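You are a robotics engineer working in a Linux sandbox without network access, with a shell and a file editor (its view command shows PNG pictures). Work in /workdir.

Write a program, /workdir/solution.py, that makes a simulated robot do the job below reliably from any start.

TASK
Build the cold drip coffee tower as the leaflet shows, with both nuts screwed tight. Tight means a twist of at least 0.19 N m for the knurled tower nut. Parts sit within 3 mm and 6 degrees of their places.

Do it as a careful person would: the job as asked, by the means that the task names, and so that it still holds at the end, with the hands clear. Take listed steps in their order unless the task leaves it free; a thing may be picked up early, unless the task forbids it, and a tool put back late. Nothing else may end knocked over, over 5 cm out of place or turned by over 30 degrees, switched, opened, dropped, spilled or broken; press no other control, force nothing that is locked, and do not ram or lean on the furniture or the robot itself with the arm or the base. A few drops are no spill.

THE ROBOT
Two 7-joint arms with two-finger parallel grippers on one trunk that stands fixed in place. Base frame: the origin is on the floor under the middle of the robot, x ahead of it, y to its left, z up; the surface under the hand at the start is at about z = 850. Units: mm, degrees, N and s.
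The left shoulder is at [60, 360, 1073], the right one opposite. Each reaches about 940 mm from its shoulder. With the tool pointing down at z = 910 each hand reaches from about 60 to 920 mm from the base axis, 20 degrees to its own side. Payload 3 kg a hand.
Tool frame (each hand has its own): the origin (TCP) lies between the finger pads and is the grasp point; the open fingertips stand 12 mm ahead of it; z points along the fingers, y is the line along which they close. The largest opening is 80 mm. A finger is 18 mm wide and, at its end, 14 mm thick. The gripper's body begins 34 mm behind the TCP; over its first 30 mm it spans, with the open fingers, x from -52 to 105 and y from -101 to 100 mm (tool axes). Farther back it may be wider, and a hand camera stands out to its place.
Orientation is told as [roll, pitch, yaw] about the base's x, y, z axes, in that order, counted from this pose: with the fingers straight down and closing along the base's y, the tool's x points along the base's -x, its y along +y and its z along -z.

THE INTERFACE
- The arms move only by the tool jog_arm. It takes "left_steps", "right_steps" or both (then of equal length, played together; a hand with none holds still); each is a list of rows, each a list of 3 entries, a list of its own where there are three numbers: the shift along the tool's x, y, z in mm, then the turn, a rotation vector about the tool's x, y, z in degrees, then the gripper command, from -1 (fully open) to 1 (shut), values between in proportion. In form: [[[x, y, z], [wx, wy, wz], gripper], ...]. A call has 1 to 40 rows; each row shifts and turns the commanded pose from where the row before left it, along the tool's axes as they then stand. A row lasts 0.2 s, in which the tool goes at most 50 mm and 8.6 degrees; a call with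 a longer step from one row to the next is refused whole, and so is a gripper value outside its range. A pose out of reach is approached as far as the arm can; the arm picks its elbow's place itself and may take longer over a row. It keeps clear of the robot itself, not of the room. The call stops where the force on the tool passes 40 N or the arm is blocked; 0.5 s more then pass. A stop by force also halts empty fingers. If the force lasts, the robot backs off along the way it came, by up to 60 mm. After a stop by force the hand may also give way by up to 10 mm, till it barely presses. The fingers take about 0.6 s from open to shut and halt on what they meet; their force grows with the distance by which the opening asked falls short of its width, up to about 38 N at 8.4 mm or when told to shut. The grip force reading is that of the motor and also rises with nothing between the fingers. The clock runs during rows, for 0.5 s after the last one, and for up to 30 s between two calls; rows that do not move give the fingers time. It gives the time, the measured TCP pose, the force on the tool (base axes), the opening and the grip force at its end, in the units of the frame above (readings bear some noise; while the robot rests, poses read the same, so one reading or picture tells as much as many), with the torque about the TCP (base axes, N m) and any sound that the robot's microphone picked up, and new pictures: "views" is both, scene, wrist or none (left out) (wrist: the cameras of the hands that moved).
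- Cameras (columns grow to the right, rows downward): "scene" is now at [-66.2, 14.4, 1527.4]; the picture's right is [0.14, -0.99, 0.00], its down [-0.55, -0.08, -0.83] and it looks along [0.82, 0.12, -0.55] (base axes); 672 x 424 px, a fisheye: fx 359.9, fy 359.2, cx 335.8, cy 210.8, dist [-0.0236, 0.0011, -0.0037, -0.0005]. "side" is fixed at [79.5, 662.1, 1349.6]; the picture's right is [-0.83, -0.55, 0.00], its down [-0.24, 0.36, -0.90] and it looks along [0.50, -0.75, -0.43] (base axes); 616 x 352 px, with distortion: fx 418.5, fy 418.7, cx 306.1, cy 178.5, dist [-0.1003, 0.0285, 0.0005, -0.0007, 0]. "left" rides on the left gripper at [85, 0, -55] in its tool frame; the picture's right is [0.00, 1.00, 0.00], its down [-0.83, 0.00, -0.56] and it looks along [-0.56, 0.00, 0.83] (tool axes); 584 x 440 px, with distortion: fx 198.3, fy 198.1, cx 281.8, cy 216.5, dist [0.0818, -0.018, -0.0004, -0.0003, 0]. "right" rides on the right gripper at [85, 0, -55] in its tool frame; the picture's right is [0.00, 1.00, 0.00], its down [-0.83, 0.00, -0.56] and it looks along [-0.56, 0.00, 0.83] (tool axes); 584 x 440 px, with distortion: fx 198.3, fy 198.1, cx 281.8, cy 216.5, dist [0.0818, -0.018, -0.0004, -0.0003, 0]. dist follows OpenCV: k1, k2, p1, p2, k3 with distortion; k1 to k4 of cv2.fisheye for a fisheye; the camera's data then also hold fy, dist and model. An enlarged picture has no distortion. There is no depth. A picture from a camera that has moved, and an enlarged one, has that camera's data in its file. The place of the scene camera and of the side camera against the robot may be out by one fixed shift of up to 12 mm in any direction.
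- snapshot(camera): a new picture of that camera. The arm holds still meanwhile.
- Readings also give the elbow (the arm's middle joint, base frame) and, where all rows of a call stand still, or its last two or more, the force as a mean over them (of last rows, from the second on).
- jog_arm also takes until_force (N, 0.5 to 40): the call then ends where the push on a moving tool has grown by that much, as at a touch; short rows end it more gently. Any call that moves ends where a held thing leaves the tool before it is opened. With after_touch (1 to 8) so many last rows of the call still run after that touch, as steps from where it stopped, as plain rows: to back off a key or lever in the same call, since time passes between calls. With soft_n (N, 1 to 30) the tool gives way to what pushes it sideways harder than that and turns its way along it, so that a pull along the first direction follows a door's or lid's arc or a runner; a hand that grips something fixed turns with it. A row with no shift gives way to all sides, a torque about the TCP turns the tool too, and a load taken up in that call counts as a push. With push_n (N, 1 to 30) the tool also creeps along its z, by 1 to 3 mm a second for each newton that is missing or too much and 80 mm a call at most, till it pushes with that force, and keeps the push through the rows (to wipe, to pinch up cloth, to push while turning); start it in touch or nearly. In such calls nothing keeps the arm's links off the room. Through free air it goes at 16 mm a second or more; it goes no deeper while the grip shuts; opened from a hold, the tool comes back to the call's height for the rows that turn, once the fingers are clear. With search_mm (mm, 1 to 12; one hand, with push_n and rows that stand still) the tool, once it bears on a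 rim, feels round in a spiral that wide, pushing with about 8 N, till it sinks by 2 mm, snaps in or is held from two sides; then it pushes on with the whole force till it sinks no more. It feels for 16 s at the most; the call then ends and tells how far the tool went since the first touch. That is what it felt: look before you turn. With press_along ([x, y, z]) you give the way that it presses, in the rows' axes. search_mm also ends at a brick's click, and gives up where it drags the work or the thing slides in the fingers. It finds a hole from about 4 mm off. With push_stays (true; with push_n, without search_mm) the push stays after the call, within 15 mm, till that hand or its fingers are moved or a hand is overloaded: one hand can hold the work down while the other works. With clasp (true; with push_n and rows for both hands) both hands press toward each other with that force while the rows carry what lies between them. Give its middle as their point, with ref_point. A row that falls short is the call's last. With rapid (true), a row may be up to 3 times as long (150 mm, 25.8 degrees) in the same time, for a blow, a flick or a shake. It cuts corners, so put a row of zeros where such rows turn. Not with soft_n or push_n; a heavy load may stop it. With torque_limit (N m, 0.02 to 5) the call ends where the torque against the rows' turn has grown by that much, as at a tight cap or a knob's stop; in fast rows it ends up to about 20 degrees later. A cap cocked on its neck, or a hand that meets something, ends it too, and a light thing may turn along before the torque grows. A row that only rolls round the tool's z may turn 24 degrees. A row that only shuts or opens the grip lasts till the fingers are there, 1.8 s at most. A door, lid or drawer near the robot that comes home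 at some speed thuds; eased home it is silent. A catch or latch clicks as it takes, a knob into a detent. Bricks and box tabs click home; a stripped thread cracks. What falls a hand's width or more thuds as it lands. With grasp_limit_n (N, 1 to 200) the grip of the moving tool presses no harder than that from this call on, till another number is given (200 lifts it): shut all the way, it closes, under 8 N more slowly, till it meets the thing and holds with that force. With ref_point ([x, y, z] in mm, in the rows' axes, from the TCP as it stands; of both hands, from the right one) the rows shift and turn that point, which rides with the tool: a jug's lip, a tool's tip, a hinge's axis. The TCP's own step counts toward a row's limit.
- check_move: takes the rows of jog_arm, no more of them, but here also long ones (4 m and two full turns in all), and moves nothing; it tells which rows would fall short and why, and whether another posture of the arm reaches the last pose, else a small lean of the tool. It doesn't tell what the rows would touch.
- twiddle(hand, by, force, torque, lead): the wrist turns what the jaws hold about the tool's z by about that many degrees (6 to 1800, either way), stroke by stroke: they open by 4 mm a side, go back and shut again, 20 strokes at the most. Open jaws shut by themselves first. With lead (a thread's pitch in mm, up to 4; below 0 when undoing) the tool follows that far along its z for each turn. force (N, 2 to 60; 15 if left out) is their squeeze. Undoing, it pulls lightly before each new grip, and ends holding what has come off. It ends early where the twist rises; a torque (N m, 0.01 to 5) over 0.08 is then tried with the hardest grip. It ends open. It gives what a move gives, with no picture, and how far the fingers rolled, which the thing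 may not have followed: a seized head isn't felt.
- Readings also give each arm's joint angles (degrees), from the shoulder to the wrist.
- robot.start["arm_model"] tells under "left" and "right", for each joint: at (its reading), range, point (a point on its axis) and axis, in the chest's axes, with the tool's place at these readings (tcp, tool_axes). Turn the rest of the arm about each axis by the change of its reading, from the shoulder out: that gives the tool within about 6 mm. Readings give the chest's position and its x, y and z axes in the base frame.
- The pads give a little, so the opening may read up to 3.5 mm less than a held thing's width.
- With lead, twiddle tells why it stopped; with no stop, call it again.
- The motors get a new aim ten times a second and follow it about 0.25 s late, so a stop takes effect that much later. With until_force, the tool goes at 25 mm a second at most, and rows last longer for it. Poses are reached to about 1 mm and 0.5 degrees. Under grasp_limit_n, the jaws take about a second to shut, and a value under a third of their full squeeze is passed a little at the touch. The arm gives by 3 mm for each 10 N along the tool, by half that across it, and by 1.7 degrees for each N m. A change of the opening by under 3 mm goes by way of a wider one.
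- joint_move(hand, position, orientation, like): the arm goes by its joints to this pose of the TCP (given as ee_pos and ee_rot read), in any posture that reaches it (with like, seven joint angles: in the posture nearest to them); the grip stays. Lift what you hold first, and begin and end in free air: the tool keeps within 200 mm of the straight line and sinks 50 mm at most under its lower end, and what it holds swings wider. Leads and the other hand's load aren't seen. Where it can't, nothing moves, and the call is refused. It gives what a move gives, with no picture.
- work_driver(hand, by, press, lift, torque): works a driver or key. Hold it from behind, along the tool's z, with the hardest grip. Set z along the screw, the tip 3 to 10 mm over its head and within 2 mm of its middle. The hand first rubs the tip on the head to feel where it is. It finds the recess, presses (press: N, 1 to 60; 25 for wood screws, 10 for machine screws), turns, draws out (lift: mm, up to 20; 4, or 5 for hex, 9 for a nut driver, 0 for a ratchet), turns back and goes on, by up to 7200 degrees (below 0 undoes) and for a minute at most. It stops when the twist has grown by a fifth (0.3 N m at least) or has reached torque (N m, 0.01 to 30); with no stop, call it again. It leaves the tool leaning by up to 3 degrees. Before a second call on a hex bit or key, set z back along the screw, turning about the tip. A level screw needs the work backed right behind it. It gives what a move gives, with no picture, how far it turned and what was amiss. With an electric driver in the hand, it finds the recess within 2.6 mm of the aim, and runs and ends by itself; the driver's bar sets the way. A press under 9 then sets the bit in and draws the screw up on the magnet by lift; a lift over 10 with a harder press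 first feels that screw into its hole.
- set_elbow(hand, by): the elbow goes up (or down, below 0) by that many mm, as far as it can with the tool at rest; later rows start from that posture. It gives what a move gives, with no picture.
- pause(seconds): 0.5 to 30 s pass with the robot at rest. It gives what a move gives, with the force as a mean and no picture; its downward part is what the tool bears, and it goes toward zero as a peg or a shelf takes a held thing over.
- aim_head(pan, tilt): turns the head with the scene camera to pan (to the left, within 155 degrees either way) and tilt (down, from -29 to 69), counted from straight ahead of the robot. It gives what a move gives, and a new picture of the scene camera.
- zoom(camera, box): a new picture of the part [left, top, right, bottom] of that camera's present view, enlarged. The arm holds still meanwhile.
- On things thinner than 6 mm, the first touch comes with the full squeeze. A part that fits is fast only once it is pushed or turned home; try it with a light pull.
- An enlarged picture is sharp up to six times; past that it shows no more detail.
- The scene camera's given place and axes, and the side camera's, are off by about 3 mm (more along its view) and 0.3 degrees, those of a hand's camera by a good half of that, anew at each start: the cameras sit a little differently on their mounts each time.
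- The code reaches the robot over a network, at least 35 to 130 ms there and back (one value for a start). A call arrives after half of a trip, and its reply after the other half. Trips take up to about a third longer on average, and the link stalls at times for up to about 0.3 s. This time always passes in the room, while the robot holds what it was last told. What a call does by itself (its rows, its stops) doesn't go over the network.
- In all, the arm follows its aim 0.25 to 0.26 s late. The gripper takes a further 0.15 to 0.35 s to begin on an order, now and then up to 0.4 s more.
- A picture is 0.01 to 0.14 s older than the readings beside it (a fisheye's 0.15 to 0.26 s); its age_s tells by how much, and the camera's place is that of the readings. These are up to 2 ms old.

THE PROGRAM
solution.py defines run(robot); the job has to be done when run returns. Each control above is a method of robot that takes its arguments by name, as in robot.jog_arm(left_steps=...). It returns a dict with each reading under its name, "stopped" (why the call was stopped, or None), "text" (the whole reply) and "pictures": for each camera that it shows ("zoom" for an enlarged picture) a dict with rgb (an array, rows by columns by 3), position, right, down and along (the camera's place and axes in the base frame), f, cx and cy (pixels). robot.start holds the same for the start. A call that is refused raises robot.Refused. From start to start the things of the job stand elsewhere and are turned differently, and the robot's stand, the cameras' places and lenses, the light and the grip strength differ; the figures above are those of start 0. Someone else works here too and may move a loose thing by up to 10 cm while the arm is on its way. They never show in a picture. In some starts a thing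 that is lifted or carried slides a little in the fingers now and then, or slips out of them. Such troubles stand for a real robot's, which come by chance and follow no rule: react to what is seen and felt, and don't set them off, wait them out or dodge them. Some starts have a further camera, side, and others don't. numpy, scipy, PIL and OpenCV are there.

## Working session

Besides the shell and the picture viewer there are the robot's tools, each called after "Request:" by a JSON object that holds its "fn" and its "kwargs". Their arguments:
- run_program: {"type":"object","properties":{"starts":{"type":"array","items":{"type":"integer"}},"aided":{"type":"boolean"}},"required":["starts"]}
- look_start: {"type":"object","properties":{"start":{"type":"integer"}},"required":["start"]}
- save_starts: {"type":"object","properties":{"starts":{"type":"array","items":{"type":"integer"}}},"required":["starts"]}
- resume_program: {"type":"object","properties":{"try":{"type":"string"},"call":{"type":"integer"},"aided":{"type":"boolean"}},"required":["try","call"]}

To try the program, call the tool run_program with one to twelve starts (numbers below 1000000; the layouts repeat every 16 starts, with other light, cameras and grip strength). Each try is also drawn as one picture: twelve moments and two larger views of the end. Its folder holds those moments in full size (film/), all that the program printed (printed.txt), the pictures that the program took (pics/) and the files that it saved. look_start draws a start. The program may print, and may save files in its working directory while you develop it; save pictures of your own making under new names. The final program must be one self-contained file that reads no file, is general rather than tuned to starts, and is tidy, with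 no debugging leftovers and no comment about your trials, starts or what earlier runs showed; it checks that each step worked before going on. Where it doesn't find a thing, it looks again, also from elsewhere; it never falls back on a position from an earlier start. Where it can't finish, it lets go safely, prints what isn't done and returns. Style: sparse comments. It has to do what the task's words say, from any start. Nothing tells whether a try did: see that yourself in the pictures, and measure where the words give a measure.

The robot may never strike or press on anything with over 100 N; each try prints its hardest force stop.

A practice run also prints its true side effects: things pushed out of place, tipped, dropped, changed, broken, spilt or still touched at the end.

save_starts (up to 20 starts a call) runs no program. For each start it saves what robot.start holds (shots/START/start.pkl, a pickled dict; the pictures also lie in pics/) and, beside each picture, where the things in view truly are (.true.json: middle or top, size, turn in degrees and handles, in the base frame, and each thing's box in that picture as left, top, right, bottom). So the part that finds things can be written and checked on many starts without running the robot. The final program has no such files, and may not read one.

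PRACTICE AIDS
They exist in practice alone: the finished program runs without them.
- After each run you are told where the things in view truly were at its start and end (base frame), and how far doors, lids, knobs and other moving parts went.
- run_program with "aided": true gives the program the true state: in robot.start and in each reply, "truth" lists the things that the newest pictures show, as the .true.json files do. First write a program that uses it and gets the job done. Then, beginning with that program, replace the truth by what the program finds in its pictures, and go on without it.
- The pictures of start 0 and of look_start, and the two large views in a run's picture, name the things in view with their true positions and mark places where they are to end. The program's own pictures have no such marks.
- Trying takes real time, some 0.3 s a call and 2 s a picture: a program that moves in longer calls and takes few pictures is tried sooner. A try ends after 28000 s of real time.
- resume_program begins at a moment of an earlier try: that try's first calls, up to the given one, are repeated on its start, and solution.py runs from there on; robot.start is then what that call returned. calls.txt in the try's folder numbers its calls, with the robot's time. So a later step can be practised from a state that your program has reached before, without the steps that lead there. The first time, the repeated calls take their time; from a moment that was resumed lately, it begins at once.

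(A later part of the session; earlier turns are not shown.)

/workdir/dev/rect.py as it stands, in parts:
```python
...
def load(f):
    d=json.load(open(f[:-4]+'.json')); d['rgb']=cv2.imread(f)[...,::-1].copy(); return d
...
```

```bash
cd /workdir; cat src/70_job.py
```

```text
# ---------------------------------------------------------------- the job

@dataclass(eq=False)
class Step:
    name: str
    support: str
    place: tuple  # in the support's frame
    depth: float
    falls: tuple = (0,)


TWIST = 0.3  # N m
STEPS = (Step('carafe', 'base', (0, 0, DECK), 8),
         Step('funnel', 'carafe', (0, 0, 66), 6),
         *(Step('column', 'base', (x, 0, DECK), ROD_TOP - DECK, (0, 15, 35)) for x in (ROD_X, -ROD_X)),
         Step('dark shelf', 'base', (0, 0, DECK + 100), ROD_TOP - DECK - 100),
         Step('grounds glass', 'dark shelf', (0, 0, 0), 10),
         Step('filter', 'grounds glass', (0, 0, 14), 58, (21, 25, 29)),  # the fingers don't fit into the glass
         Step('spreader', 'grounds glass', (0, 0, 66), 6),
         *(Step('column', 'base', (x, 0, DECK + 110), ROD_TOP - DECK - 110, (0, 10)) for x in (ROD_X, -ROD_X)),
         Step('pale shelf', 'base', (0, 0, DECK + 210), ROD_TOP - DECK - 210),
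         *(Step('nut', 'base', (x, 0, DECK + 220), ROD_TOP - DECK - 220) for x in (ROD_X, -ROD_X)),
         Step('valve', 'pale shelf', (0, 0, -14.5), 24.5),
         Step('bung', 'valve', (0, 0, 34.5), 13.5),
         Step('tank', 'bung', (0, 0, 0), 13.5),
         Step('lid', 'tank', (0, 0, 85), 7))


def differs(A, B, shape, distance, angle):
    return norm(apply(A - B, shape.middle)) > distance or norm(rotvec(inv(A) @ B)) > angle


class Job:
    def __init__(self, robot):
        self.robot, readings = robot, dict(robot.start)
        self.arms = [Arm(robot, readings, side) for side in ('left', 'right')]
        self.parts, self.built, self.terrain, self.base = [], {}, None, None
        self.detours = 0

    def planner(self):
        return Planner(self.arms, self.parts, self.terrain)

    @property
    def loose(self):
        return [p for p in self.parts if p.seat is None and p.kind.grips]

    @property
    def tower(self):
        return Shape(*(s for p in self.parts if p.seat is not None for s in p.kind.shape.placed(p.seat)))

    def set_tower(self, T):
        for part in self.parts:
            if part.seat is not None:
                part.pose = T @ part.seat

    def screens(self, part):
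        return [(p.kind.shape, p.pose) for p in self.parts if p is not part and norm((p.middle - part.middle)[:2]) < 200]

    def park(self, arm):
        if np.abs(arm.joints - arm.home_joints).max() > 10:
            self.planner().travel(arm, arm.home, arm.home_joints)

    def take_over(self, arm):
        self.park(next(a for a in self.arms if a is not arm))

    # ------------------------------------------------------------ looking round

    def survey(self, arm, offset=(0, 0)):
        """Top views of this arm's side of the counter."""
        self.take_over(arm)
        views = []
        for x, y, z, pitch in ((440, 400, 1250, 0), (440, 80, 1250, 0), (640, 230, 1215, 4)):
            planner, y = self.planner(), (y + offset[1]) * arm.outward
            goals = np.array([shift(x + offset[0] - back, y, z + back / 2) @ turn(pitch * Y) @ DOWN for back in (0, 60, 140)])
            index, q = arm.chain.postures(goals, (0,))
            for i in np.flatnonzero(planner.clearance(arm, q) > 30)[:1]:
                planner.travel(arm, goals[index[i]], q[i])
                tiles = [view for near, far in ((260, 600), (590, 1100)) for side in range(-560, 560, 280)
                         if abs(side + 140 - y) < 400
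                         for view in arm.look(corners((near, side - 5, COUNTER), (far, side + 285, COUNTER)))]
                views.append(top_view(tiles, COUNTER))
        return views

    def calibrate(self, arm, earlier):
        """Finds how the camera sits on the hand, from pictures of the base taken from several sides."""
        self.take_over(arm)
        planner, views = self.planner(), []
        for goal, joints in planner.vantages(arm, self.base.pose[:3, 3], 430, 6, 1):
            try:
                planner.travel(arm, goal, joints)
            except Blocked:
                continue
            views += arm.look(apply(self.base.pose, corners((-100, -65, 0), (100, 65, 60))))
            if len(views) in (1, 5):
                views += arm.look(apply(self.base.pose, corners((-75, -20, 150), (75, 20, ROD_TOP + 10))))
        if len(views) < 4:
            raise Trouble('the base cannot be seen from enough sides')
        twist, spread = np.zeros(12), np.array([2, 2, 2, 0.2, 0.2, 0.2, 4, 4, 3, 0.05, 0.05, 2])
        for reach in (3, 2.5, 2, 1.2, 0.7, 0.4, 0.25, 0.2, 0.2):
            mount, T = nudged(arm.mount, arm.mount, twist[:6]), nudged(self.base.pose, self.base.pose, twist[6:])
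            for view in views:
                view.camera = view.tool @ mount
            lines = outlines(BASE, T, views, 4)
            twist += pull(lines, [np.dstack([-o.flow(o.view.camera), o.flow(T)]) for o in lines], reach, spread, twist)
        if edge_match(BASE, T, views) < 0.45:
            raise Trouble('the base is not where it was first seen')
        for view in earlier:
            view.camera = view.tool @ mount @ inv(view.tool @ arm.mount) @ view.camera
        arm.mount, self.base.pose = mount, T
        return views

    def prepare(self):
        for arm in self.arms:
            arm.rise(max(1, 1240 - arm.tool[2, 3]))
        surveys = [self.survey(arm) for arm in self.arms]
        for arm, views in zip(self.arms, surveys):
            arm.cast = counter_cast(views)
            for view in views:
                view.cast = arm.cast
        views = sum(surveys, [])
        found = candidates(KINDS['base'], views, ground_grid(*WORK_AREA, COUNTER), 4)
        if not found:
            raise Trouble('the base is not in sight')
        self.base = Part(KINDS['base'], max(found, key=lambda fit: fit[0])[1], np.eye(4))
        self.parts = [self.base]
        close = sum((self.calibrate(arm, earlier) for arm, earlier in zip(self.arms[::-1], surveys[::-1])), [])
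        self.base.pose = max(self.base.pose, self.base.pose @ turn(180 * Z), key=lambda T: name_plate_shows(T, views + close))
        ground = ground_grid(*WORK_AREA, self.base.pose[2, 3])
        self.parts += identify([KINDS['holder']] + [KINDS[step.name] for step in STEPS], views, ground, self.parts,
                               [(BASE, self.base.pose)])
        self.terrain = Terrain(views, ground, self.parts)

    def look_round(self, arm, point, distance, count, spots):
        """Pictures of the spots from several sides."""
        self.take_over(arm)
        planner, views = self.planner(), []
        for goal, joints in planner.vantages(arm, point, distance, count, 0.3):
            with suppress(Blocked):
                planner.travel(arm, goal, joints)
                views += arm.look(spots)
        return views

    def search_near(self, arm, part):
        """Looks for a part around where it was; it is forgotten if it isn't there."""
        point = np.r_[part.middle[:2], self.terrain.level]
        self.parts.remove(part)
        if views := self.look_round(arm, point, 340, 3, point + corners((-150, -150, 0), (150, 150, 40))):
            ground = ground_grid(point - 190, point + 190, point[2])
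            self.parts += identify([part.kind], views, ground, self.parts, self.screens(part))

    def find_tower(self, arm):
        """Looks for the tower around where it was."""
        was, tower, point = self.base.pose, self.tower, self.base.pose[:3, 3]
        views = self.look_round(arm, point, tower.height + 240, 3, point + corners((-190, -190, 0), (190, 190, 150)))
        ground = ground_grid(point - 240, point + 240, point[2])
        rots = [turn(spin * Z) @ pose(rot=was[:3, :3]) for spin in range(-90, 90, 6)]
        seen = sightings(BASE, rots, tone_map(views, ['black', 'walnut', 'beech'], ground + DECK * Z), ground, 3)
        guesses = [was] + [T for poses in seen for T in poses[:3]]
        guesses = [seek(tower, T, views, (12, 12, 0.3, FIXED, FIXED, 7), blurs=(7, 5, 3), tries=1200)[0] for T in guesses]
        score, T = settle(tower, [was] + guesses, views, (3, 3, 0.5, 0.08, 0.08, 2))
        if score < 0.15:
            raise Trouble('the tower is not in sight')
        self.set_tower(T)

    def search_all(self, attempt):
        offset = 45 * circle(5)[2 * attempt % 5]
        views = sum((self.survey(arm, offset) for arm in self.arms), [])
        fixed = [p for p in self.parts if p not in self.loose]
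        self.parts = fixed + identify([KINDS[step.name] for step in STEPS if step not in self.built], views,
                                      self.terrain.ground, fixed, [(self.tower, self.base.pose)])

    # ------------------------------------------------------------ taking a part

    def seats(self, step):
        support = next(p for p in self.parts if p.seat is not None and p.kind.name == step.support)
        T = pose(apply(support.pose, step.place), self.base.pose[:3, :3])
        return [Target(T, step.depth, fall, support, cost=(fall - step.falls[0]) / 5) for fall in step.falls]

    def rests(self, part):
        """Places to put a part down, to take it again in a better way or with the other hand."""
        shape = part.kind.shape
        tilts = {53: 0, 131: 25} if shape is VALVE else {0: 0, 90: 25} if shape.height > 45 else {0: 0, 30: 5}
        if shape in (FUNNEL, SPREADER, LID):
            tilts[45] = 8
        spots = self.terrain.free_spots(shape.radius, [p for p in self.parts if p is not part], (540, 0), 2)
        return [Target(pose(spot), tilt=side, cost=cost + 7 + 15 * self.detours + norm(spot[:2] - (540, 0)) / 100)
                for spot in spots for tilt, cost in tilts.items() for side in {tilt, -tilt}]

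    def observe(self, arm, part, views):
        """Adds a close picture of the part to the views and fits it anew. Gives whether it is still there."""
        views += arm.look_at(part.middle, part.kind.shape.size + 12)
        guesses, floors, screens = [part.pose], self.terrain.floors(part), self.screens(part)
        if lean(part.pose) > 3:
            guesses += [about(part.middle, turn(10 * part.pose[:3, :3] @ axis)) @ part.pose for axis in circle(4)]
        score, T = fit_loose(part.kind, guesses, views, floors, screens, 2, 0.7 if len(floors) == 1 else 0.92)
        if score < 0.5 or merit(part.kind.shape, T, views[-1:], screens) < 0.35 * part.kind.usual:
            return False
        part.pose = T
        return True

    def choose_grip(self, step):
        parts = [p for p in self.loose if p.kind.name == step.name]
        for part in parts:
            if part.kind.reversible and lean(part.pose) > 100:
                part.pose = part.pose @ about(part.kind.shape.middle, turn(180 * X))
        planner = Planner(self.arms, self.parts, self.terrain, parked=True)
        grip = planner.best_grip(parts, self.seats(step) + self.rests(parts[0]))
        if not grip:
            raise Trouble(f'the {step.name} cannot be gripped where it lies')
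        return grip

    def pick(self, grip):
        """Gives whether the part is in the hand; if not, what is known of its place has changed."""
        arm, part, shape = grip.arm, grip.part, grip.part.kind.shape
        self.take_over(arm)
        planner, planned, views = self.planner(), part.pose, []
        planner.travel(arm, part.pose @ grip.grasp @ shift(z=-STAND_OFF), grip.joints)
        arm.opening, stand_off = planner.opening(grip.width), arm.tool
        for back in (36, 0):
            if not self.observe(arm, part, views):
                arm.move((stand_off, 20))
                self.search_near(arm, part)
                return False
            if differs(planned, part.pose, shape, 5, 8):
                arm.move((stand_off, 20))
                return False
            goal = part.pose @ grip.grasp @ shift(z=-back)
            arm.move((goal @ shift(z=-28), 5), (goal @ shift(z=-5), 5), (goal, 2), until_force=4)
            if norm(arm.tool[:3, 3] - goal[:3, 3]) > 3.5:
                arm.move((stand_off, 10))
                raise Trouble(f'the hand met something on its way to the {part.kind.name}')
        arm.grip(0)
        if not -4 < arm.width - grip.width < 2:
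            arm.grip(planner.opening(grip.width))
            arm.move((stand_off, 10))
            raise Trouble(f'the fingers missed the {part.kind.name}')
        hold = inv(arm.tool) @ part.pose
        pinch = apply(hold, apply(grip.grasp, 3 * Z))
        arm.load, arm.hold = part, shift(y=-pinch[1]) @ about(pinch, align(hold[:3, 2], hold[:3, 2] * (1, 0, 1))) @ hold
        arm.rise(planner.lift(part))
        return True

    # ------------------------------------------------------------ building it in

    def refit_tower(self, arm, views):
        """Gives whether the tower stands about where it did."""
        tower, screens = self.tower, [(arm.load.kind.shape, arm.tool @ arm.hold)] if arm.load else []
        T = polish(tower, self.base.pose, views, (1.5, 1.5, 0.3, 0.05, 0.05, 1), None, screens, (2, 1.2, 0.7, 0.4, 0.2))
        if found := edge_match(tower, T, views, screens, 0.5, 0.01) > 0.36:
            self.set_tower(T)
        return found

    def refit_hold(self, arm, views):
        """Measures how the part sits between the pads, where it can only slide and swivel."""
        kind, frame, T = arm.load.kind, arm.tool @ shift(z=3), arm.tool @ arm.hold
        spin = 1 if kind.period else 0.15
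        kept = polish(kind.shape, T, views, (0.5, 0.15, 0.5, 0.3, 0.7, spin), frame, (), (0.8, 0.4, 0.2, 0.1))
        spread = (4, 0.2, 4, 0.4, 7, 2 * spin)
        slid = polish(kind.shape, seek(kind.shape, T, views, spread, frame, tries=1500)[0], views, spread, frame, (),
                      (0.8, 0.4, 0.2, 0.1))
        fits = [edge_match(kind.shape, T, views, slack=0.15) for T in (kept, slid)]
        arm.hold = inv(arm.tool) @ (slid if fits[1] > 1.2 * fits[0] else kept)

    def carry(self, arm, step):
        """Brings the part over its seat, or else over a free spot. Gives that target and the tool's pose at it."""
        part, shape = arm.load, arm.load.kind.shape
        for _ in range(4):
            planner, held, stood = self.planner(), arm.hold, self.base.pose
            found = planner.best_release(arm, arm.width + 1, self.seats(step) + self.rests(part))
            if not found:
                raise Trouble(f'there is no way to put the {part.kind.name} down')
            target, tool, joints = found
            planner.travel(arm, shift(z=planner.entry(target)) @ tool, joints)
            self.refit_hold(arm, arm.look_at(apply(arm.tool @ arm.hold, shape.middle), shape.size + 12))
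            if target.tilt is None and not self.refit_tower(arm, arm.look(self.base.skin)):
                self.find_tower(arm)
                if differs(stood, self.base.pose, BASE, 3, 3):
                    continue
                planner.travel(arm, shift(z=planner.entry(target)) @ tool, joints)
            if not differs(held, arm.hold, shape, 2.5, 4):
                return target, tool
        raise Trouble(f'the {part.kind.name} does not stay put in the fingers')

    def seated_tool(self, arm, target):
        """The tool pose nearest to the present one that seats the held part."""
        now = arm.tool @ arm.hold
        rot = align(now[:3, 2], target.pose[:3, 2]) @ now
        if period := arm.load.kind.period:
            miss = wrap(heading(target.pose[:3, 0]) - heading(rot[:3, 0]), period)
            rot = turn(miss * (abs(miss) < 12) * target.pose[:3, 2]) @ rot
        return pose(target.pose[:3, 3], rot[:3, :3]) @ inv(arm.hold)

    def line_up(self, arm, step):
        """Measures the held part against the tower from just above. Gives the tool's pose with the part seated."""
        shape = arm.load.kind.shape
        for _ in range(3):
            hover = shift(z=step.depth + 9) @ self.seated_tool(arm, self.seats(step)[0])
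            if arm.tool[2, 3] > hover[2, 3] + 12:
                arm.reach(shift(z=arm.tool[2, 3] - hover[2, 3]) @ hover)
                if arm.move((hover, 40), until_force=5):
                    raise Trouble(f'something is in the way of the {step.name}')
            else:
                arm.reach(hover)
            mouth = self.seats(step)[0].pose[:3, 3] + step.depth * Z
            views = arm.look(self.base.skin) + arm.look_at(mouth + 8 * Z, shape.radius + 14)
            self.refit_hold(arm, views + (arm.look(apply(arm.tool @ arm.hold, shape.skin)) if shape.height > 40 else []))
            self.refit_tower(arm, views)
            goal = self.seated_tool(arm, self.seats(step)[0])
            if norm((goal - hover)[:2, 3]) < 2.5:
                break
        return goal

    def insert(self, arm, step, fall):
        """Lowers the held part onto its seat, trying a little to each side if it meets the rim."""
        depth = step.depth
        for attempt in range(5):
            centre = self.line_up(arm, step)
            arm.call('pause', arm.aim, seconds=0.5)
            free = arm.support
            for offset in 0.45 * (attempt + 1) * circle(12)[attempt % 2::2] if attempt else [np.zeros(3)]:
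                goal = pose(offset) @ centre
                if entered := arm.lower(goal, np.array([2, -0.5, -2, -4]) + depth, free):
                    break
            if entered and step.name == 'column':
                arm.move((shift(z=fall + 4) @ goal, 40), (shift(z=fall) @ goal, 1), until_force=6)
            elif entered:
                arm.lower(goal, [*np.arange(depth - 9, fall + 3, -6), fall + 2, fall], free + 2)
            left = arm.tool[2, 3] - goal[2, 3]
            if left < fall + 2.5 or step.name == 'nut' and left < depth - 1:
                return
            arm.rise(max(1, depth + 6 - left))
        raise Trouble(f'the {step.name} does not go onto its seat')

    def screw(self, arm, step):
        """Runs the nut down its rod until the twist says that it is tight."""
        bottom, seat = (arm.tool @ arm.hold)[2, 3], self.seats(step)[0].pose[:3, 3]
        self.release(arm, 8)
        for _ in range(10):
            upright = align(arm.tool[:3, 2], -Z) @ arm.tool
            arm.reach(pose(np.r_[seat[:2], max(bottom, seat[2]) + 17], upright[:3, :3]))
            if arm.call('twiddle', hand=arm.side, by=1800, force=15, torque=TWIST, lead=1.25)['stopped']:
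                return
            bottom = arm.tool[2, 3] - 17
        raise Trouble('the nut does not come tight')

    def release(self, arm, room):
        arm.load.pose, arm.load = arm.tool @ arm.hold, None
        arm.grip(arm.width + room)

    def inspect(self, arm, step, part, views):
        """Whether the part sits where it belongs. If it is seen to sit otherwise, that pose is kept."""
        shape, seat, screens = part.kind.shape, self.seats(step)[0].pose, self.screens(part)
        body = VALVE_BODY if shape is VALVE else shape
        seated = polish(body, seat, views, (0.7, 0.7, 0.3, 0.1, 0.1, FIXED), None, screens, (1, 0.6, 0.3, 0.2))
        loose = settle(body, [seated, shift(z=4) @ seated], views, (1.5, 1.5, 2, 4, 4, FIXED), screens)[1]
        fit, rival = (edge_match(body, T, views, screens) / part.kind.usual for T in (seated, loose))
        if rival > max(1.2 * fit, 0.7) and differs(seated, loose, body, 2.5, 5):
            part.pose = loose
            return False
        if fit < 0.6:
            return False
        if shape is VALVE:
            spun, clarity = find_knob(seated, views, screens)
            if clarity > 0.1:
                part.pose = spun
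            return clarity > 0.1 and not differs(seat, spun, shape, 3, 3.5)
        part.pose = seated
        return True

    def put_down(self, arm, tool):
        above = arm.aim
        arm.move((shift(z=8) @ tool, 40), (shift(z=-5) @ tool, 1), until_force=3)
        self.release(arm, 20)
        arm.rise(above[2, 3] - arm.tool[2, 3])
        self.detours += 1

    def fit_in(self, step):
        """One go at a step."""
        if not any(arm.load for arm in self.arms) and not self.pick(self.choose_grip(step)):
            return
        arm = next(arm for arm in self.arms if arm.load)
        part, (target, tool) = arm.load, self.carry(arm, step)
        if target.tilt is not None:
            return self.put_down(arm, tool)
        above = arm.tool[2, 3]
        try:
            self.insert(arm, step, target.fall)
            if step.name == 'nut':
                self.screw(arm, step)
            else:
                self.release(arm, 10)
            arm.rise(35)
            views = arm.look(self.base.skin) + arm.look_at(part.middle, part.kind.shape.size + 15)
        finally:
            arm.rise(max(15, above - arm.tool[2, 3]))
        self.refit_tower(arm, views)
        if not self.inspect(arm, step, part, views[-1:]):
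            spots = part.middle + (part.kind.shape.size + 10) * corners(-np.ones(3), np.ones(3))
            views = self.look_round(arm, part.middle, self.planner().top - part.middle[2] + 170, 3, spots)
            if not self.inspect(arm, step, part, views):
                return
        part.seat, self.built[step] = inv(self.base.pose) @ part.pose, part

    def recover(self):
        """Looks for a part that has slipped out of the fingers."""
        for arm in self.arms:
            if part := arm.lost:
                arm.lost = None
                arm.grip(80)
                self.search_near(arm, part)

    def build(self):
        self.prepare()
        for step in STEPS[len(self.built):]:
            self.detours = 0
            for attempt in range(10):
                try:
                    self.recover()
                    if not any(p.kind.name == step.name for p in self.loose):
                        self.search_all(attempt)
                    else:
                        self.fit_in(step)
                except Trouble as trouble:
                    print(f'{trouble}; trying again')
                if step in self.built:
                    break
            else:
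                raise Trouble(f'the {step.name} could not be built in')
        for arm in self.arms:
            self.park(arm)


def run(robot):
    Job(robot).build()
```

```bash
cd /workdir; cat dev/build.py dev/hook.py dev/off.py dev/ed.py dev/t10.py dev/t9.py dev/both.sh dev/lg; ls /tmp/*.pkl data runs | head -80
```

```text
# build.py            -> final solution.py
# build.py dev        -> with logging hook
# build.py dev RUN E  -> resume state from episode E (a fit_in) of runs/RUN ; optional 4th arg: file with code run instead of j.build()
import sys,glob,pickle,base64,zlib
s=''.join(open(f).read() for f in sorted(glob.glob('/workdir/src/*.py')))
if len(sys.argv)>1:
    R=None; X=None
    if len(sys.argv)>3:
        d='/workdir/runs/'+sys.argv[2]; E,T=pickle.load(open(d+'/episodes.pkl','rb')); e=E[int(sys.argv[3])]
        R=base64.b64encode(zlib.compress(pickle.dumps(dict(n=e['n'],state=e['before'],terrain=T,start=pickle.load(open(d+'/start.pkl','rb')))))).decode(); print('resume at call',e['n'],e['name'],e['args'])
    if sys.argv[-1].endswith('.py'): X=open(sys.argv[-1]).read()
    s+=f'\n_RESUME = {R!r}\n_EXTRA = {X!r}\n'+open('/workdir/dev/hook.py').read()
compile(s,'solution.py','exec'); open('/workdir/solution.py','w').write(s)

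# ================================================================ DEV HOOK
import pickle, time, traceback, base64, zlib
_L = open('log.txt', 'w'); _V = []; _E = []; _S = {}; _D = dict(n=0, t=0, depth=0, truth=None, chunk=0)
np.set_printoptions(suppress=True, linewidth=200, precision=2)
def _log(*a): print(f"{_D['n']:4d} {_D['t']:6.1f}", ' ' * _D['depth'], *a, file=_L, flush=True)
def _p(T): return f"{T[:3,3].round(1)} lean {lean(T):.1f} yaw {heading(T[:3,0]):.1f}"
class _Spy:
    def __init__(s, r): s._r = r; s.start = r.start; s.Refused = r.Refused
    def __getattr__(s, name):
        def f(**kw):
            _D['n'] += 1; t0 = _D['t']
            try: r = getattr(s._r, name)(**kw)
            except s.Refused as e: _D['n'] -= 1; _log('REFUSED', name, str(e)[:300]); raise
            _D['t'] = r.get('t', _D['t'])
            if r.get('truth'): _D['truth'] = r['truth']
            h = kw.get('hand') or ('left' if 'left_steps' in kw else 'right')
            if name not in ('zoom', 'snapshot', 'check_move'):
                _log('.', name[:5], h[0], len(kw.get(h + '_steps', ())), {k: v for k, v in kw.items() if k in ('until_force', 'push_n', 'search_mm', 'by', 'torque_limit', 'soft_n')} or '',
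                     r[h + '_ee_pos'], r[h + '_ee_rot'], 'F', r[h + '_ft_force'], 'T', r[h + '_ft_torque'], 'w', r[h + '_width'], r['stopped'] or '', r.get('sound') or '')
                if name == 'twiddle' or 'search_mm' in kw: _log('TEXT', [(k, v) for k, v in r.items() if not k.startswith(('left_', 'right_', 'chest', 'head', 'pictures', 'truth', 'text'))], r['text'][:400].replace('\n', ' | '))
            return r
        return f
def _state(j):
    return dict(parts=[(p.kind.name, {k: v for k, v in vars(p).items() if k != 'kind'}) for p in j.parts], built={STEPS.index(s): j.parts.index(p) for s, p in j.built.items() if p in j.parts},
                arms=[dict(mount=a.mount, cast=a.cast, opening=a.opening, hold=a.hold, load=j.parts.index(a.load) if a.load in j.parts else None) for a in j.arms],
                readings={k: v for k, v in j.arms[0].readings.items() if k.startswith(('left_', 'right_'))})
def _restore(j, st, terrain):
    j.parts = [Part(KINDS[n], **d) for n, d in st['parts']]; j.base = j.parts[0]
    j.built = {STEPS[s]: j.parts[p] for s, p in st['built'].items()}
    for a, d in zip(j.arms, st['arms']): vars(a).update(d); a.load = None if d['load'] is None else j.parts[d['load']]
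    j.terrain = Terrain.__new__(Terrain); vars(j.terrain).update(terrain)
def _flush():
    pickle.dump([v for v in _V[_D['chunk']:]], open(f"views{_D['chunk']:04d}.pkl", 'wb')); _V[_D['chunk']:] = [None] * (len(_V) - _D['chunk']); _D['chunk'] = len(_V)
_look = Arm.look
def _look2(a, *k, **kw):
    vs = _look(a, *k, **kw)
    for v in vs:
        v.id = len(_V); _V.append((cv2.imencode('.jpg', v.rgb, [1, 97, cv2.IMWRITE_JPEG_SAMPLING_FACTOR, 0x111111])[1], v.camera, v.f, v.centre, v.tool, v.width, v.cast, _D['truth'], _D['n'])); _log('view', v.id)
        if len(_V) - _D['chunk'] >= 120: _flush()
    return vs
Arm.look = _look2
def _wrap(cls, name, show=None):
    if not hasattr(cls, name): return
    old = getattr(cls, name)
    def new(j, *a, **k):
        args = [x.side if isinstance(x, Arm) else ('step', STEPS.index(x), x.name) if isinstance(x, Step) else ('part', j.parts.index(x) if x in j.parts else -1, x.kind.name) if isinstance(x, Part) else [getattr(v, 'id', -1) for v in x] if isinstance(x, list) else '' for x in a]
        e = dict(name=name, n=_D['n'], args=args, v0=len(_V), before=_state(j)); _E.append(e)
        _log('>', name, f'E{len(_E) - 1}', *args); _D['depth'] += 1; c0 = time.process_time()
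        try: r = old(j, *a, **k)
        except Exception as x: _log('!', name, repr(x)); raise
        finally: _D['depth'] -= 1; e.update(v1=len(_V), after=_state(j))
        _log('<', name, f'{time.process_time() - c0:.1f}s', show(j, r, e, *a) if show else r if isinstance(r, (bool, np.bool_)) else '')
        return r
    setattr(cls, name, new)
def _d(A, B): return f"d{(B[:3,3]-A[:3,3]).round(2)} r{rotvec(B @ inv(A)).round(2)}"
def _tr(p):
    NM = {'tower base': 'base', 'glass carafe': 'carafe', 'carafe funnel': 'funnel', 'brass column': 'column', 'filter disc': 'filter', 'drip spreader': 'spreader', 'drip valve': 'valve', 'tank bung': 'bung', 'water tank': 'tank', 'tank lid': 'lid'}
    c = [t for t in _D['truth'] or [] if NM.get(t['name'], t['name']) == p.kind.name]
    if not c: return ''
    t = min(c, key=lambda t: norm(p.middle - t['centre'])); return f"TRUE-EST {(t['centre'] - p.middle).round(1)} tilt {t['tilt']} yaw {t['yaw']}"
for _n in 'survey prepare search_near search_all pick carry insert screw fit_in recover put_down turn_knob find_tower pull_tower final_check'.split(): _wrap(Job, _n)
_wrap(Job, 'calibrate', lambda j, r, e, a, *_: _d(CAMERA_MOUNT, a.mount) + ' base ' + _p(j.base.pose) + _tr(j.base))
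_wrap(Job, 'choose_grip', lambda j, r, e, *_: f"{r.arm.side} part {_p(r.part.pose)} grasp {_p(r.grasp)} tool {_p(r.part.pose @ r.grasp)} q {r.joints.round()}")
_wrap(Job, 'observe', lambda j, r, e, a, p, *_: f"{r} {_d(e['before']['parts'][e['args'][1][1]][1]['pose'], p.pose)} {_p(p.pose)} {_tr(p)}")
_wrap(Job, 'refit_hold', lambda j, r, e, a, *_: f"{r} {_d(e['before']['arms'][j.arms.index(a)]['hold'], a.hold)} {_tr(Part(a.load.kind, a.tool @ a.hold))}")
_wrap(Job, 'refit_tower', lambda j, r, e, *_: f"{r} {_d(e['before']['parts'][0][1]['pose'], j.base.pose)} {_p(j.base.pose)}")
_wrap(Job, 'inspect', lambda j, r, e, a, s, p, *_: f"{r} {_p(inv(j.base.pose) @ p.pose)} {_tr(p)}")
import fcntl, ctypes, gc, os
cv2.setNumThreads(1)
def _heavy(f, at):
    def g(*a, **k):
        vs = a[at]
        if _D.get('lock') or f.__name__ != 'top_view' and not (vs and vs[0].rgb.size > 2e6): return f(*a, **k)
        _D['lock'] = h = open('/tmp/heavy0', 'w')
        try: fcntl.flock(h, fcntl.LOCK_EX | fcntl.LOCK_NB)
        except OSError: _D['lock'] = h = open(f'/tmp/heavy{os.urandom(1)[0] % 2}', 'w'); fcntl.flock(h, fcntl.LOCK_EX)
        try: return f(*a, **k)
        finally:
            for v in vs: v.cache.clear(); [vars(v).pop(n, None) for n in ('edges', 'tones')]
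            gc.collect(); ctypes.CDLL(None).malloc_trim(0); h.close(); _D['lock'] = None
    return g
candidates = _heavy(candidates, 1); identify = _heavy(identify, 1); top_view = _heavy(top_view, 0); counter_cast = _heavy(counter_cast, 0); Terrain.__init__ = _heavy(Terrain.__init__, 1)
_fl = fit_loose
def fit_loose(kind, g, views, *a, **k):
    r = _fl(kind, g, views, *a, **k)
    if len(views) < 3: _log('fit', kind.name, f'{r[0]:.2f}')
    return r
def run(robot):
    spy = _Spy(robot); R = pickle.loads(zlib.decompress(base64.b64decode(_RESUME))) if _RESUME else None
    if R: spy.start = {**R['start'], **{k: v for k, v in robot.start.items() if k != 'pictures'}}
    else: pickle.dump({**robot.start, 'pictures': {k: {**v, 'rgb': np.zeros_like(v['rgb'])} for k, v in robot.start['pictures'].items()}}, open('start.pkl', 'wb'))
    j = Job(spy); t0 = time.time()
    if R:
        _D['n'] = R['n']; j.arms[0].readings.update({**R['state']['readings'], **robot.start}); _restore(j, R['state'], R['terrain']); j.prepare = lambda: None; pickle.dump(R['start'], open('start.pkl', 'wb'))
    try: exec(_EXTRA, globals(), dict(j=j)) if _EXTRA else j.build()
    except Exception as x: _log(traceback.format_exc()); print('EXC', repr(x)[:150])
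    finally:
        _flush(); pickle.dump((_E, j.terrain and {k: v for k, v in vars(j.terrain).items() if k not in ('relief', 'clutter')}), open('episodes.pkl', 'wb'))
import glob,pickle,time,sys
for f in sorted(glob.glob('/workdir/src/*.py')): exec(compile(open(f).read(),f,'exec'))
def cam_of(p): return pose(p['position'],Rotation.from_matrix(np.transpose([p['right'],p['down'],p['along']])).as_matrix())
def mkview(l,cast=(0,0)):
    p=l['pic']; return View(cv2.imdecode(p['rgb'],1),l['tool']@CAMERA_MOUNT,p['f'],(p['cx'],p['cy']),l['tool'],80,cast)
def survey(s):
    d=pickle.load(open(f'/workdir/data/c{s}.pkl','rb')); V=[]; d['cast']={}
    for h in('left','right'):
        v=[top_view([mkview(l) for l in d['log'] if l['hand']==h and l['tag']==f'survey{k}'],850) for k in range(3)]
        d['cast'][h]=c=counter_cast(v)
        for x in v: x.cast=c
        V+=v
    return d,V
SH={'tower base':BASE,'glass carafe':CARAFE,'carafe funnel':FUNNEL,'brass column':COLUMN,'dark shelf':DARK_SHELF,'pale shelf':PALE_SHELF,'grounds glass':GLASS,'filter disc':FILTER,'drip spreader':SPREADER,'drip valve':VALVE,'tank bung':BUNG,'water tank':TANK,'tank lid':LID}
def truth_pose(t): return shift(t['centre'][0],t['centre'][1],t['foot_top_z'][0])@turn([0,0,t['yaw']])@(shift(0,7.5) if 'valve' in t['name'] else np.eye(4))
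def draw(view,items,crop=None,size=300,gain=1.5,step=2):
    im=np.clip(view.rgb*float(gain),0,255).astype('B')
    if crop is None: k=size/im.shape[1]; o=np.zeros(2); hh=int(im.shape[0]*k)
    else:
        r=crop[1]*view.scale(crop[0]); o=view.project(crop[0])-r; k=size/2/r; hh=size
    im=cv2.warpAffine(im,np.array([[k,0,-o[0]*k],[0,k,-o[1]*k]]),(size,hh),flags=cv2.INTER_CUBIC)
    for sh,T in items:
        L=Outline(sh,T,view,step)
        for p,s in zip((L.uv-o)*k,L.support()): cv2.circle(im,(int(p[0]*8),int(p[1]*8)),7,(0,255,0) if s>.3 else (255,0,0),-1,cv2.LINE_AA,3)
    return im
def grid(ims,cols,out='/workdir/pics/s.png'):
    h=max(i.shape[0] for i in ims); w=max(i.shape[1] for i in ims); W=np.zeros((-(-len(ims)//cols)*h,cols*w,3),'B')
    for k,i in enumerate(ims): W[k//cols*h:k//cols*h+i.shape[0],k%cols*w:k%cols*w+i.shape[1]]=i
    cv2.imwrite(out,W[...,::-1])
np.set_printoptions(suppress=True,linewidth=200,precision=2)
LAY=(0,1,2,3,4,5,6,7,8,9,10,12,13)
def cached(s):
    V,t=pickle.load(open(f'/tmp/v{s}.pkl','rb')); return [View(v[0].astype('f'),*v[1:]) for v in V],t
PAL=dict(black=(0,0,0),steel=(0,0,255),cream=(255,255,255),glass=(0,255,0),walnut=(120,60,20),beech=(255,160,120),brass=(255,220,0),red=(255,0,0),tray=(0,160,200))
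def tones_pic(v):
    im=np.full(v.rgb.shape,128,'B')
    for t,c in PAL.items(): im[v.tones[t]>0]=c
    return im
def seen_in(name,minscale=1.4,maxtilt=0):
    cal=pickle.load(open('/workdir/data/cal.pkl','rb')); G=[]
    for s in LAY:
        d=pickle.load(open(f'/workdir/data/c{s}.pkl','rb'))
        for t in [t for t in d['truth'] if t['name']==name and t['tilt']<=maxtilt][:1]:
            T=truth_pose(t); V=[]
            for l in d['log']:
                p=l['pic']; C=l['tool']@CAMERA_MOUNT; C=nudged(C,C,cal[s,l['hand']]); v=View(None,C,p['f'],(p['cx'],p['cy']),l['tool'],80,(0,0))
                uv=v.project(apply(T,SH[name].skin))
                if (uv>0).all() and (uv<(584,443)).all() and v.scale(T[:3,3])>minscale: v.rgb=cv2.imdecode(p['rgb'],1); V.append(v)
            if V: G.append(dict(V=V,T=T))
    return G
class Fake:
    class Refused(Exception): pass
class Rec:
    def __init__(s,run):
        s.d=d=glob.glob(f'/workdir/runs/{run}')[0]; s.E,s.T=pickle.load(open(d+'/episodes.pkl','rb')); s.start=pickle.load(open(d+'/start.pkl','rb'))
        s.V=[v for f in sorted(glob.glob(d+'/views*.pkl')) for v in pickle.load(open(f,'rb'))]
    def view(s,i): v=s.V[i]; w=View(cv2.imdecode(v[0],1),*v[1:7]); w.truth=v[7]; w.id=i; return w
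    def views(s,e): e=s.E[e]; return [s.view(i) for i in [i for a in e['args'] if isinstance(a,list) for i in a]+list(range(e['v0'],e['v1']))]
    def job(s,e,when='before'):
        r=Fake(); r.start=s.start; j=Job(r); st=s.E[e][when]; j.arms[0].readings.update(st['readings'])
        j.parts=[Part(KINDS[n],**d) for n,d in st['parts']]; j.base=j.parts[0] if j.parts else None
        j.built={STEPS[k]:j.parts[p] for k,p in st['built'].items()}
        for a,d in zip(j.arms,st['arms']): vars(a).update(d); a.load=None if d['load'] is None else j.parts[d['load']]
        if s.T: j.terrain=Terrain.__new__(Terrain); vars(j.terrain).update(s.T)
        return j
def setq(arm,q):
    T=arm.chain.forward(q[None])[0][0]; arm.readings.update({arm.side+'_joint angles':q,arm.side+'_ee_pos':T[:3,3],arm.side+'_ee_rot':Rotation.from_matrix((T@DOWN)[:3,:3]).as_euler('xyz',True)})
def sub(path,*pairs):
    import glob
    p=glob.glob('/workdir/src/'+path+'*')[0] if path[0].isdigit() else '/workdir/'+path; s=open(p).read()
    for a,b in zip(pairs[::2],pairs[1::2]):
        if isinstance(a,tuple):
            assert s.count(a[0])==1,(s.count(a[0]),a[0]); i=s.index(a[0]); k=s.index(a[1],i+1) if a[1] else len(s); s=s[:i]+b+s[k:]
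        else:
            assert s.count(a)==1,(s.count(a),a); s=s.replace(a,b)
    open(p,'w').write(s)
exec(open('/workdir/dev/off.py').read())
cv2.setNumThreads(1)
class Fake:
    class Refused(Exception): pass
def setq(arm,q):
    T=arm.chain.forward(q[None])[0][0]; arm.readings.update({arm.side+'_joint angles':q,arm.side+'_ee_pos':T[:3,3],arm.side+'_ee_rot':Rotation.from_matrix((T@DOWN)[:3,:3]).as_euler('xyz',True)})
N=[0]
def swing(a,T,q): setq(a,q); N[0]+=1
Arm.swing=swing
def jog(a,T): setq(a,a.chain.solve(a.joints[None],T[None],30)[0][0])
for s in map(int,sys.argv[1].split(',')):
    r=Fake(); r.start=pickle.load(open(f'shots/{s}/start.pkl','rb')); J=Job(r); t0=time.time()
    P,B,G=pickle.load(open(f'/tmp/w{s}.pkl','rb')); J.terrain=Terrain.__new__(Terrain); vars(J.terrain).update(G)
    B=shift(z=-1)@B; J.base=Part(KINDS['base'],B,np.eye(4)); J.parts=[J.base]+[Part(KINDS[n],T) for n,T in P]
    for a in J.arms: setq(a,a.home_joints)
    o=[]
    for st in STEPS:
      for k in range(3):
        J.detours=k
        try:
            if not any(p.kind.name==st.name for p in J.loose): J.parts.append(Part(KINDS[st.name],shift(600,400,850)))
            g=J.choose_grip(st); a=g.arm; p=g.part; J.take_over(a); pl=J.planner(); N[0]=0
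            T=p.pose@g.grasp; pl.travel(a,T@shift(z=-80),g.joints); jog(a,T); jog(a,shift(z=pl.lift(p))@T)
            a.load,a.hold=p,inv(g.grasp); a.readings[a.side+'_width']=g.width; pl=J.planner()
            tg,tool,q=pl.best_release(a,g.width,J.seats(st)+J.rests(p))
            pl.travel(a,shift(z=pl.entry(tg))@tool,q); p.pose=tool@a.hold; a.load=None
            o.append(f"{st.name[:3]}:{a.side[0]}{180-lean(T):.0f}/{180-lean(tool):.0f}"+(f'f{tg.fall}' if tg.fall else '')+(f'REST{tg.tilt}' if tg.tilt is not None else '')+(f'#{N[0]}' if N[0]>5 else ''))
            if tg.tilt is None: p.seat=inv(B)@p.pose; break
        except Trouble as e:
            o.append(f'{st.name[:3]}:FAIL({str(e)[-18:]})'); p=next(p for p in J.loose if p.kind.name==st.name); p.pose=J.seats(st)[0].pose; p.seat=inv(B)@p.pose
            for a in J.arms: a.load=None; setq(a,a.home_joints)
            break
      else: p.pose=J.seats(st)[0].pose; p.seat=inv(B)@p.pose
    print(s,f'{time.time()-t0:.0f}s',*o,flush=True)
exec(open('/workdir/dev/off.py').read())
cv2.setNumThreads(1)
NM={'tower base':'base','glass carafe':'carafe','carafe funnel':'funnel','brass column':'column','filter disc':'filter','drip spreader':'spreader','drip valve':'valve','tank bung':'bung','water tank':'tank','tank lid':'lid'}
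for s in map(int,sys.argv[1].split(',')):
    V,tr=cached(s); t0=time.time(); g=ground_grid((270,-620),(1020,620),850)
    sc,B=max(candidates(KINDS['base'],V,g,3),key=lambda f:f[0]); base=Part(KINDS['base'],B)
    ks=[k for n,k in KINDS.items() if n!='base']+[KINDS['nut']]+[KINDS['column']]*3
    P=identify(ks,V,g,[base],[(BASE,B)]); t1=time.time(); o=[]
    for t in tr:
        n=NM.get(t['name'],t['name']); c=[p for p in P+[base] if p.kind.name==n]
        if not c: o.append('MISSING '+n); continue
        mid=lambda p:p.middle-(7.5*p.pose[:3,1] if n=='valve' else 0)
        p=min(c,key=lambda p:norm(mid(p)-t['centre'])); e=norm(mid(p)-t['centre'])
        if e>2.3 or abs(lean(p.pose)-t['tilt'])>3: o.append(f"{n} {e:.1f} {lean(p.pose):.0f}/{t['tilt']}")
    G=Terrain(V,g,P+[base])
    print(s,len(P),f'{t1-t0:.0f}s {time.time()-t1:.0f}s',o,[(p.kind.name[0],*p.middle.round().astype(int).tolist(),round(lean(p.pose))) for p in P if p.kind.name in('nut','holder')],flush=True)
    im=np.dstack([np.where(G.other>0,80+G.other,0),G.heights*12,G.bare*70]).astype('B')
    for p in P+[base]: im[tuple(G.cells(p.skin).T)]=255
    cv2.imwrite(f'/tmp/g{s:02d}.png',im[::-1,::-1,::-1])
    pickle.dump(([(p.kind.name,p.pose) for p in P],B,vars(G)),open(f'/tmp/w{s}.pkl','wb'))
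export OMP_NUM_THREADS=1 OPENBLAS_NUM_THREADS=1; f=$1; shift
python3 $f 0,1,2,3,4,5,6 "$@" > /tmp/a 2>&1 & python3 $f 7,8,9,10,12,13 "$@" > /tmp/b 2>&1; wait; cat /tmp/a /tmp/b
#!/bin/bash
# lg RUN [from_call to_call] : with range shows moves as well
f=$(ls -d /workdir/runs/$1 /workdir/runs/$1_* 2>/dev/null| head -1)/log.txt
if [ -n "$2" ]; then awk -v a=$2 -v b=$3 '$1>=a && $1<=b' $f | grep -v -E " view |> refit|> observe"; else grep -E "> fit_in|< (choose|observe|refit|inspect|search)|!|REFUSED|TEXT|Error" $f; fi | sed -E 's/ +/ /g; s/\[ /[/g; s/ \]/]/g; s/,//g; s/until_force/uf/; s/ [0-9.]+s (None )?/ /; s/TRUE-EST/TE/' | cut -c1-${W:-175}
/tmp/v0.pkl
/tmp/v1.pkl
/tmp/v10.pkl
/tmp/v12.pkl
/tmp/v13.pkl
/tmp/v2.pkl
/tmp/v3.pkl
/tmp/v4.pkl
/tmp/v5.pkl
/tmp/v6.pkl
/tmp/v7.pkl
/tmp/v8.pkl
/tmp/v9.pkl
/tmp/w0.pkl
/tmp/w1.pkl
/tmp/w10.pkl
/tmp/w12.pkl
/tmp/w13.pkl
/tmp/w2.pkl
/tmp/w3.pkl
/tmp/w4.pkl
/tmp/w5.pkl
/tmp/w6.pkl
/tmp/w7.pkl
/tmp/w8.pkl
/tmp/w9.pkl

data:
c0.pkl
c1.pkl
c10.pkl
c12.pkl
c13.pkl
c2.pkl
c3.pkl
c4.pkl
c5.pkl
c6.pkl
c7.pkl
c8.pkl
c9.pkl
cal.pkl

runs:
002_start0
003_start0
004_start0
005_start0
006_start0
006_start11
007_start0
008_start0
009_start1
009_start10
009_start12
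009_start13
009_start2
009_start3
009_start4
009_start5
009_start6
009_start7
009_start8
009_start9
010_start0
011_start0
012_start0
013_start0
014_start0
015_start0
016_start0
017_start0
```

```bash
cd /workdir; cp /tmp/w*.pkl data/; ls shots shots/0 shots/0/pics; python3 - <<'E'
import json,glob
for s in range(16):
    T={}
    for f in glob.glob(f'shots/{s}/pics/*.true.json'):
        d=json.load(open(f)); d=d if isinstance(d,list) else d.get('things',d)
        for t in d: T[t['name'],tuple(t.get('centre',t.get('top')))]=t
    print(s,' '.join(f"{n.split()[-1][:4] if 'shelf' not in n else n[:4]}{tuple(round(x) for x in c[:2])}".replace(' ','')+(f"t{t['tilt']}" if t.get('tilt',0)>3 else '')+(f"y{t['yaw']}" if 'base' in n or 'shelf' in n else '') for (n,c),t in sorted(T.items()) if n in ('tower base','glass carafe','dark shelf','pale shelf','drip valve','water tank','tank lid','grounds glass')))
print(sorted({n for n,c in T}))
E
```

```text
shots:
0
1
10
11
12
13
14
15
2
3
4
5
6
7
8
9

shots/0:
pics
start.pkl

shots/0/pics:
000_left.json
000_left.png
000_left.true.json
000_right.json
000_right.png
000_right.true.json
000_scene.json
000_scene.png
000_scene.true.json
000_side.json
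000_side.png
000_side.true.json
0 dark(615,165)y-90.0 valv(485,-253) cara(765,-240) glas(574,-308) pale(525,165)y-90.0 lid(566,-413)t17 base(513,-92)y20.0 tank(610,-224)
1 dark(565,215)y-90.0 valv(398,-189) cara(747,-223) glas(473,-324) pale(475,215)y-90.0 lid(648,-361)t19 base(627,26)y4.0 tank(639,-85)
2 dark(665,215)y-90.0 valv(477,-233)t26 cara(593,-378)t11 glas(751,-197) pale(575,215)y-90.0 lid(879,-155) base(713,-45)y169.0 tank(733,-637)t88
3 dark(665,165)y-90.0 valv(465,-278)t29 cara(774,-4) glas(664,-334) pale(575,165)y-90.0 lid(637,-431) base(620,-63)y-1.0 tank(858,-287)
4 dark(565,265)y-90.0 valv(398,-99) cara(678,102) glas(448,-186) pale(475,265)y-90.0 lid(640,-330) base(513,20)y99.0 tank(768,-210)
5 dark(509,116)y-90.0 valv(326,-281)t51 cara(705,-363) glas(502,-363) pale(419,116)y-90.0 lid(363,-438) base(494,-106)y-89.0 tank(550,-478)
6 dark(661,212)y-92.0 valv(477,-329)t25 cara(848,114) glas(704,-307) pale(571,215)y-92.0 lid(588,-205) base(648,-10)y-178.0 tank(859,-315)
7 dark(615,265)y-90.0 valv(527,-286) cara(868,-90) glas(499,41) pale(525,265)y-90.0 lid(764,-9) base(612,26)y-86.0 tank(705,-288)
8 dark(665,265)y-90.0 valv(459,-168)t131 cara(855,-240) glas(884,-151) pale(575,265)y-90.0 lid(506,-19) base(617,31)y-92.0 tank(731,-297)
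9 dark(665,215)y-90.0 valv(680,-352)t38 cara(809,-16) glas(919,-221) pale(575,215)y-90.0 lid(733,-188) base(619,-17)y-95.0 tank(860,-135)
10 dark(665,265)y-90.0 valv(516,-27)t53 cara(789,63) glas(910,-122) pale(575,265)y-90.0 lid(651,-158) base(643,27)y-98.0 tank(710,-288)
11 dark(613,256)y-90.0 valv(449,-178) cara(510,-96) glas(681,-209) pale(523,256)y-90.0 lid(586,-299) base(653,26)y-4.0 tank(833,-205)
12 dark(615,226)y-90.0 valv(448,-300)t53 cara(685,-69) glas(839,-197) pale(525,227)y-90.0 lid(541,-318) base(478,-8)y-93.0 tank(653,-273)
13 dark(555,262)y-91.0 valv(462,-119) cara(369,-57) glas(746,-280) pale(465,264)y-91.0 lid(510,-311)t19 base(630,38)y-151.0 tank(713,-186)t5
14 dark(649,208)y-90.0 valv(494,-340) cara(815,1) glas(847,-155) pale(559,207)y-90.0 lid(723,-197) base(669,-6)y-90.0 tank(513,-220)
15 dark(615,265)y-90.0 valv(608,-318)t53 cara(772,-188) glas(776,-41) pale(525,265)y-90.0 lid(616,-111) base(610,83)y180.0 tank(622,-238)
['brass column', 'carafe funnel', 'dark shelf', 'drip spreader', 'drip valve', 'filter disc', 'glass carafe', 'grounds glass', 'pale shelf', 'tank bung', 'tank lid', 'tower base', 'water tank']
```

View /workdir/start0/pics/000_scene.png

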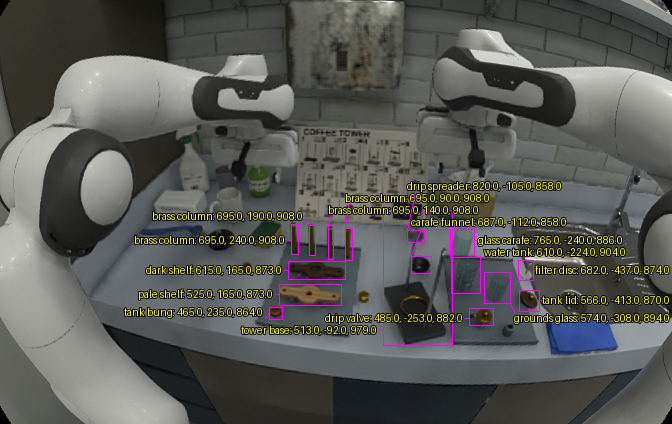

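Request:
{"fn": "save_starts", "kwargs": {"starts": [18,34,50,22,24,40,21]}}

```text
shots/18: start.pkl, pics/000_scene.true.json, pics/000_right.true.json, pics/000_left.true.json, pics/000_side.true.json
shots/34: start.pkl, pics/000_scene.true.json, pics/000_right.true.json, pics/000_left.true.json, pics/000_side.true.json
shots/50: start.pkl, pics/000_scene.true.json, pics/000_right.true.json, pics/000_left.true.json, pics/000_side.true.json
shots/22: start.pkl, pics/000_scene.true.json, pics/000_right.true.json, pics/000_left.true.json, pics/000_side.true.json
shots/24: start.pkl, pics/000_scene.true.json, pics/000_right.true.json, pics/000_left.true.json, pics/000_side.true.json
shots/40: start.pkl, pics/000_scene.true.json, pics/000_right.true.json, pics/000_left.true.json, pics/000_side.true.json
shots/21: start.pkl, pics/000_scene.true.json, pics/000_right.true.json, pics/000_left.true.json, pics/000_side.true.json
```

```bash
cd /workdir; python3 - <<'E'
import json,glob
for s in (2,18,34,50,6,22,8,24,40,5,21):
    T={}
    for f in glob.glob(f'shots/{s}/pics/*.true.json'):
        d=json.load(open(f)); d=d if isinstance(d,list) else d.get('things',d)
        for t in d: T[t['name'],tuple(t.get('centre',t.get('top')))]=t
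    print(s,' '.join(f"{n.split()[-1][:4] if 'shelf' not in n else n[:4]}{tuple(round(x) for x in c[:3])}".replace(' ','')+(f"t{t['tilt']}" if t.get('tilt',0)>3 else '')+(f"y{t['yaw']}" if 'base' in n or 'shelf' in n else '') for (n,c),t in sorted(T.items()) if n in ('tower base','glass carafe','drip valve','water tank')))
E
```

```text
2 valv(477,-233,869)t26 cara(593,-378,890)t11 base(713,-45,979)y169.0 tank(733,-637,735)t88
18 valv(477,-233,869)t26 cara(593,-378,890)t11 base(713,-45,979)y169.0 tank(733,-637,735)t88
34 valv(477,-233,869)t26 cara(593,-378,890)t11 base(713,-45,979)y169.0 tank(733,-637,735)t88
50 valv(477,-233,869)t26 cara(593,-378,890)t11 base(713,-45,979)y169.0 tank(733,-637,735)t88
6 valv(477,-329,869)t25 cara(848,114,886) base(648,-10,979)y-178.0 tank(859,-315,896)
22 valv(477,-329,869)t25 cara(848,114,886) base(648,-10,979)y-178.0 tank(859,-315,896)
8 valv(459,-168,868)t131 cara(855,-240,886) base(617,31,979)y-92.0 tank(731,-297,904)
24 valv(459,-168,868)t131 cara(855,-240,886) base(617,31,979)y-92.0 tank(731,-297,904)
40 valv(459,-168,868)t131 cara(855,-240,886) base(617,31,979)y-92.0 tank(731,-297,904)
5 valv(326,-281,872)t51 cara(705,-363,886) base(494,-106,979)y-89.0 tank(550,-478,896)
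21 valv(326,-281,872)t51 cara(705,-363,886) base(494,-106,979)y-89.0 tank(550,-478,896)
```

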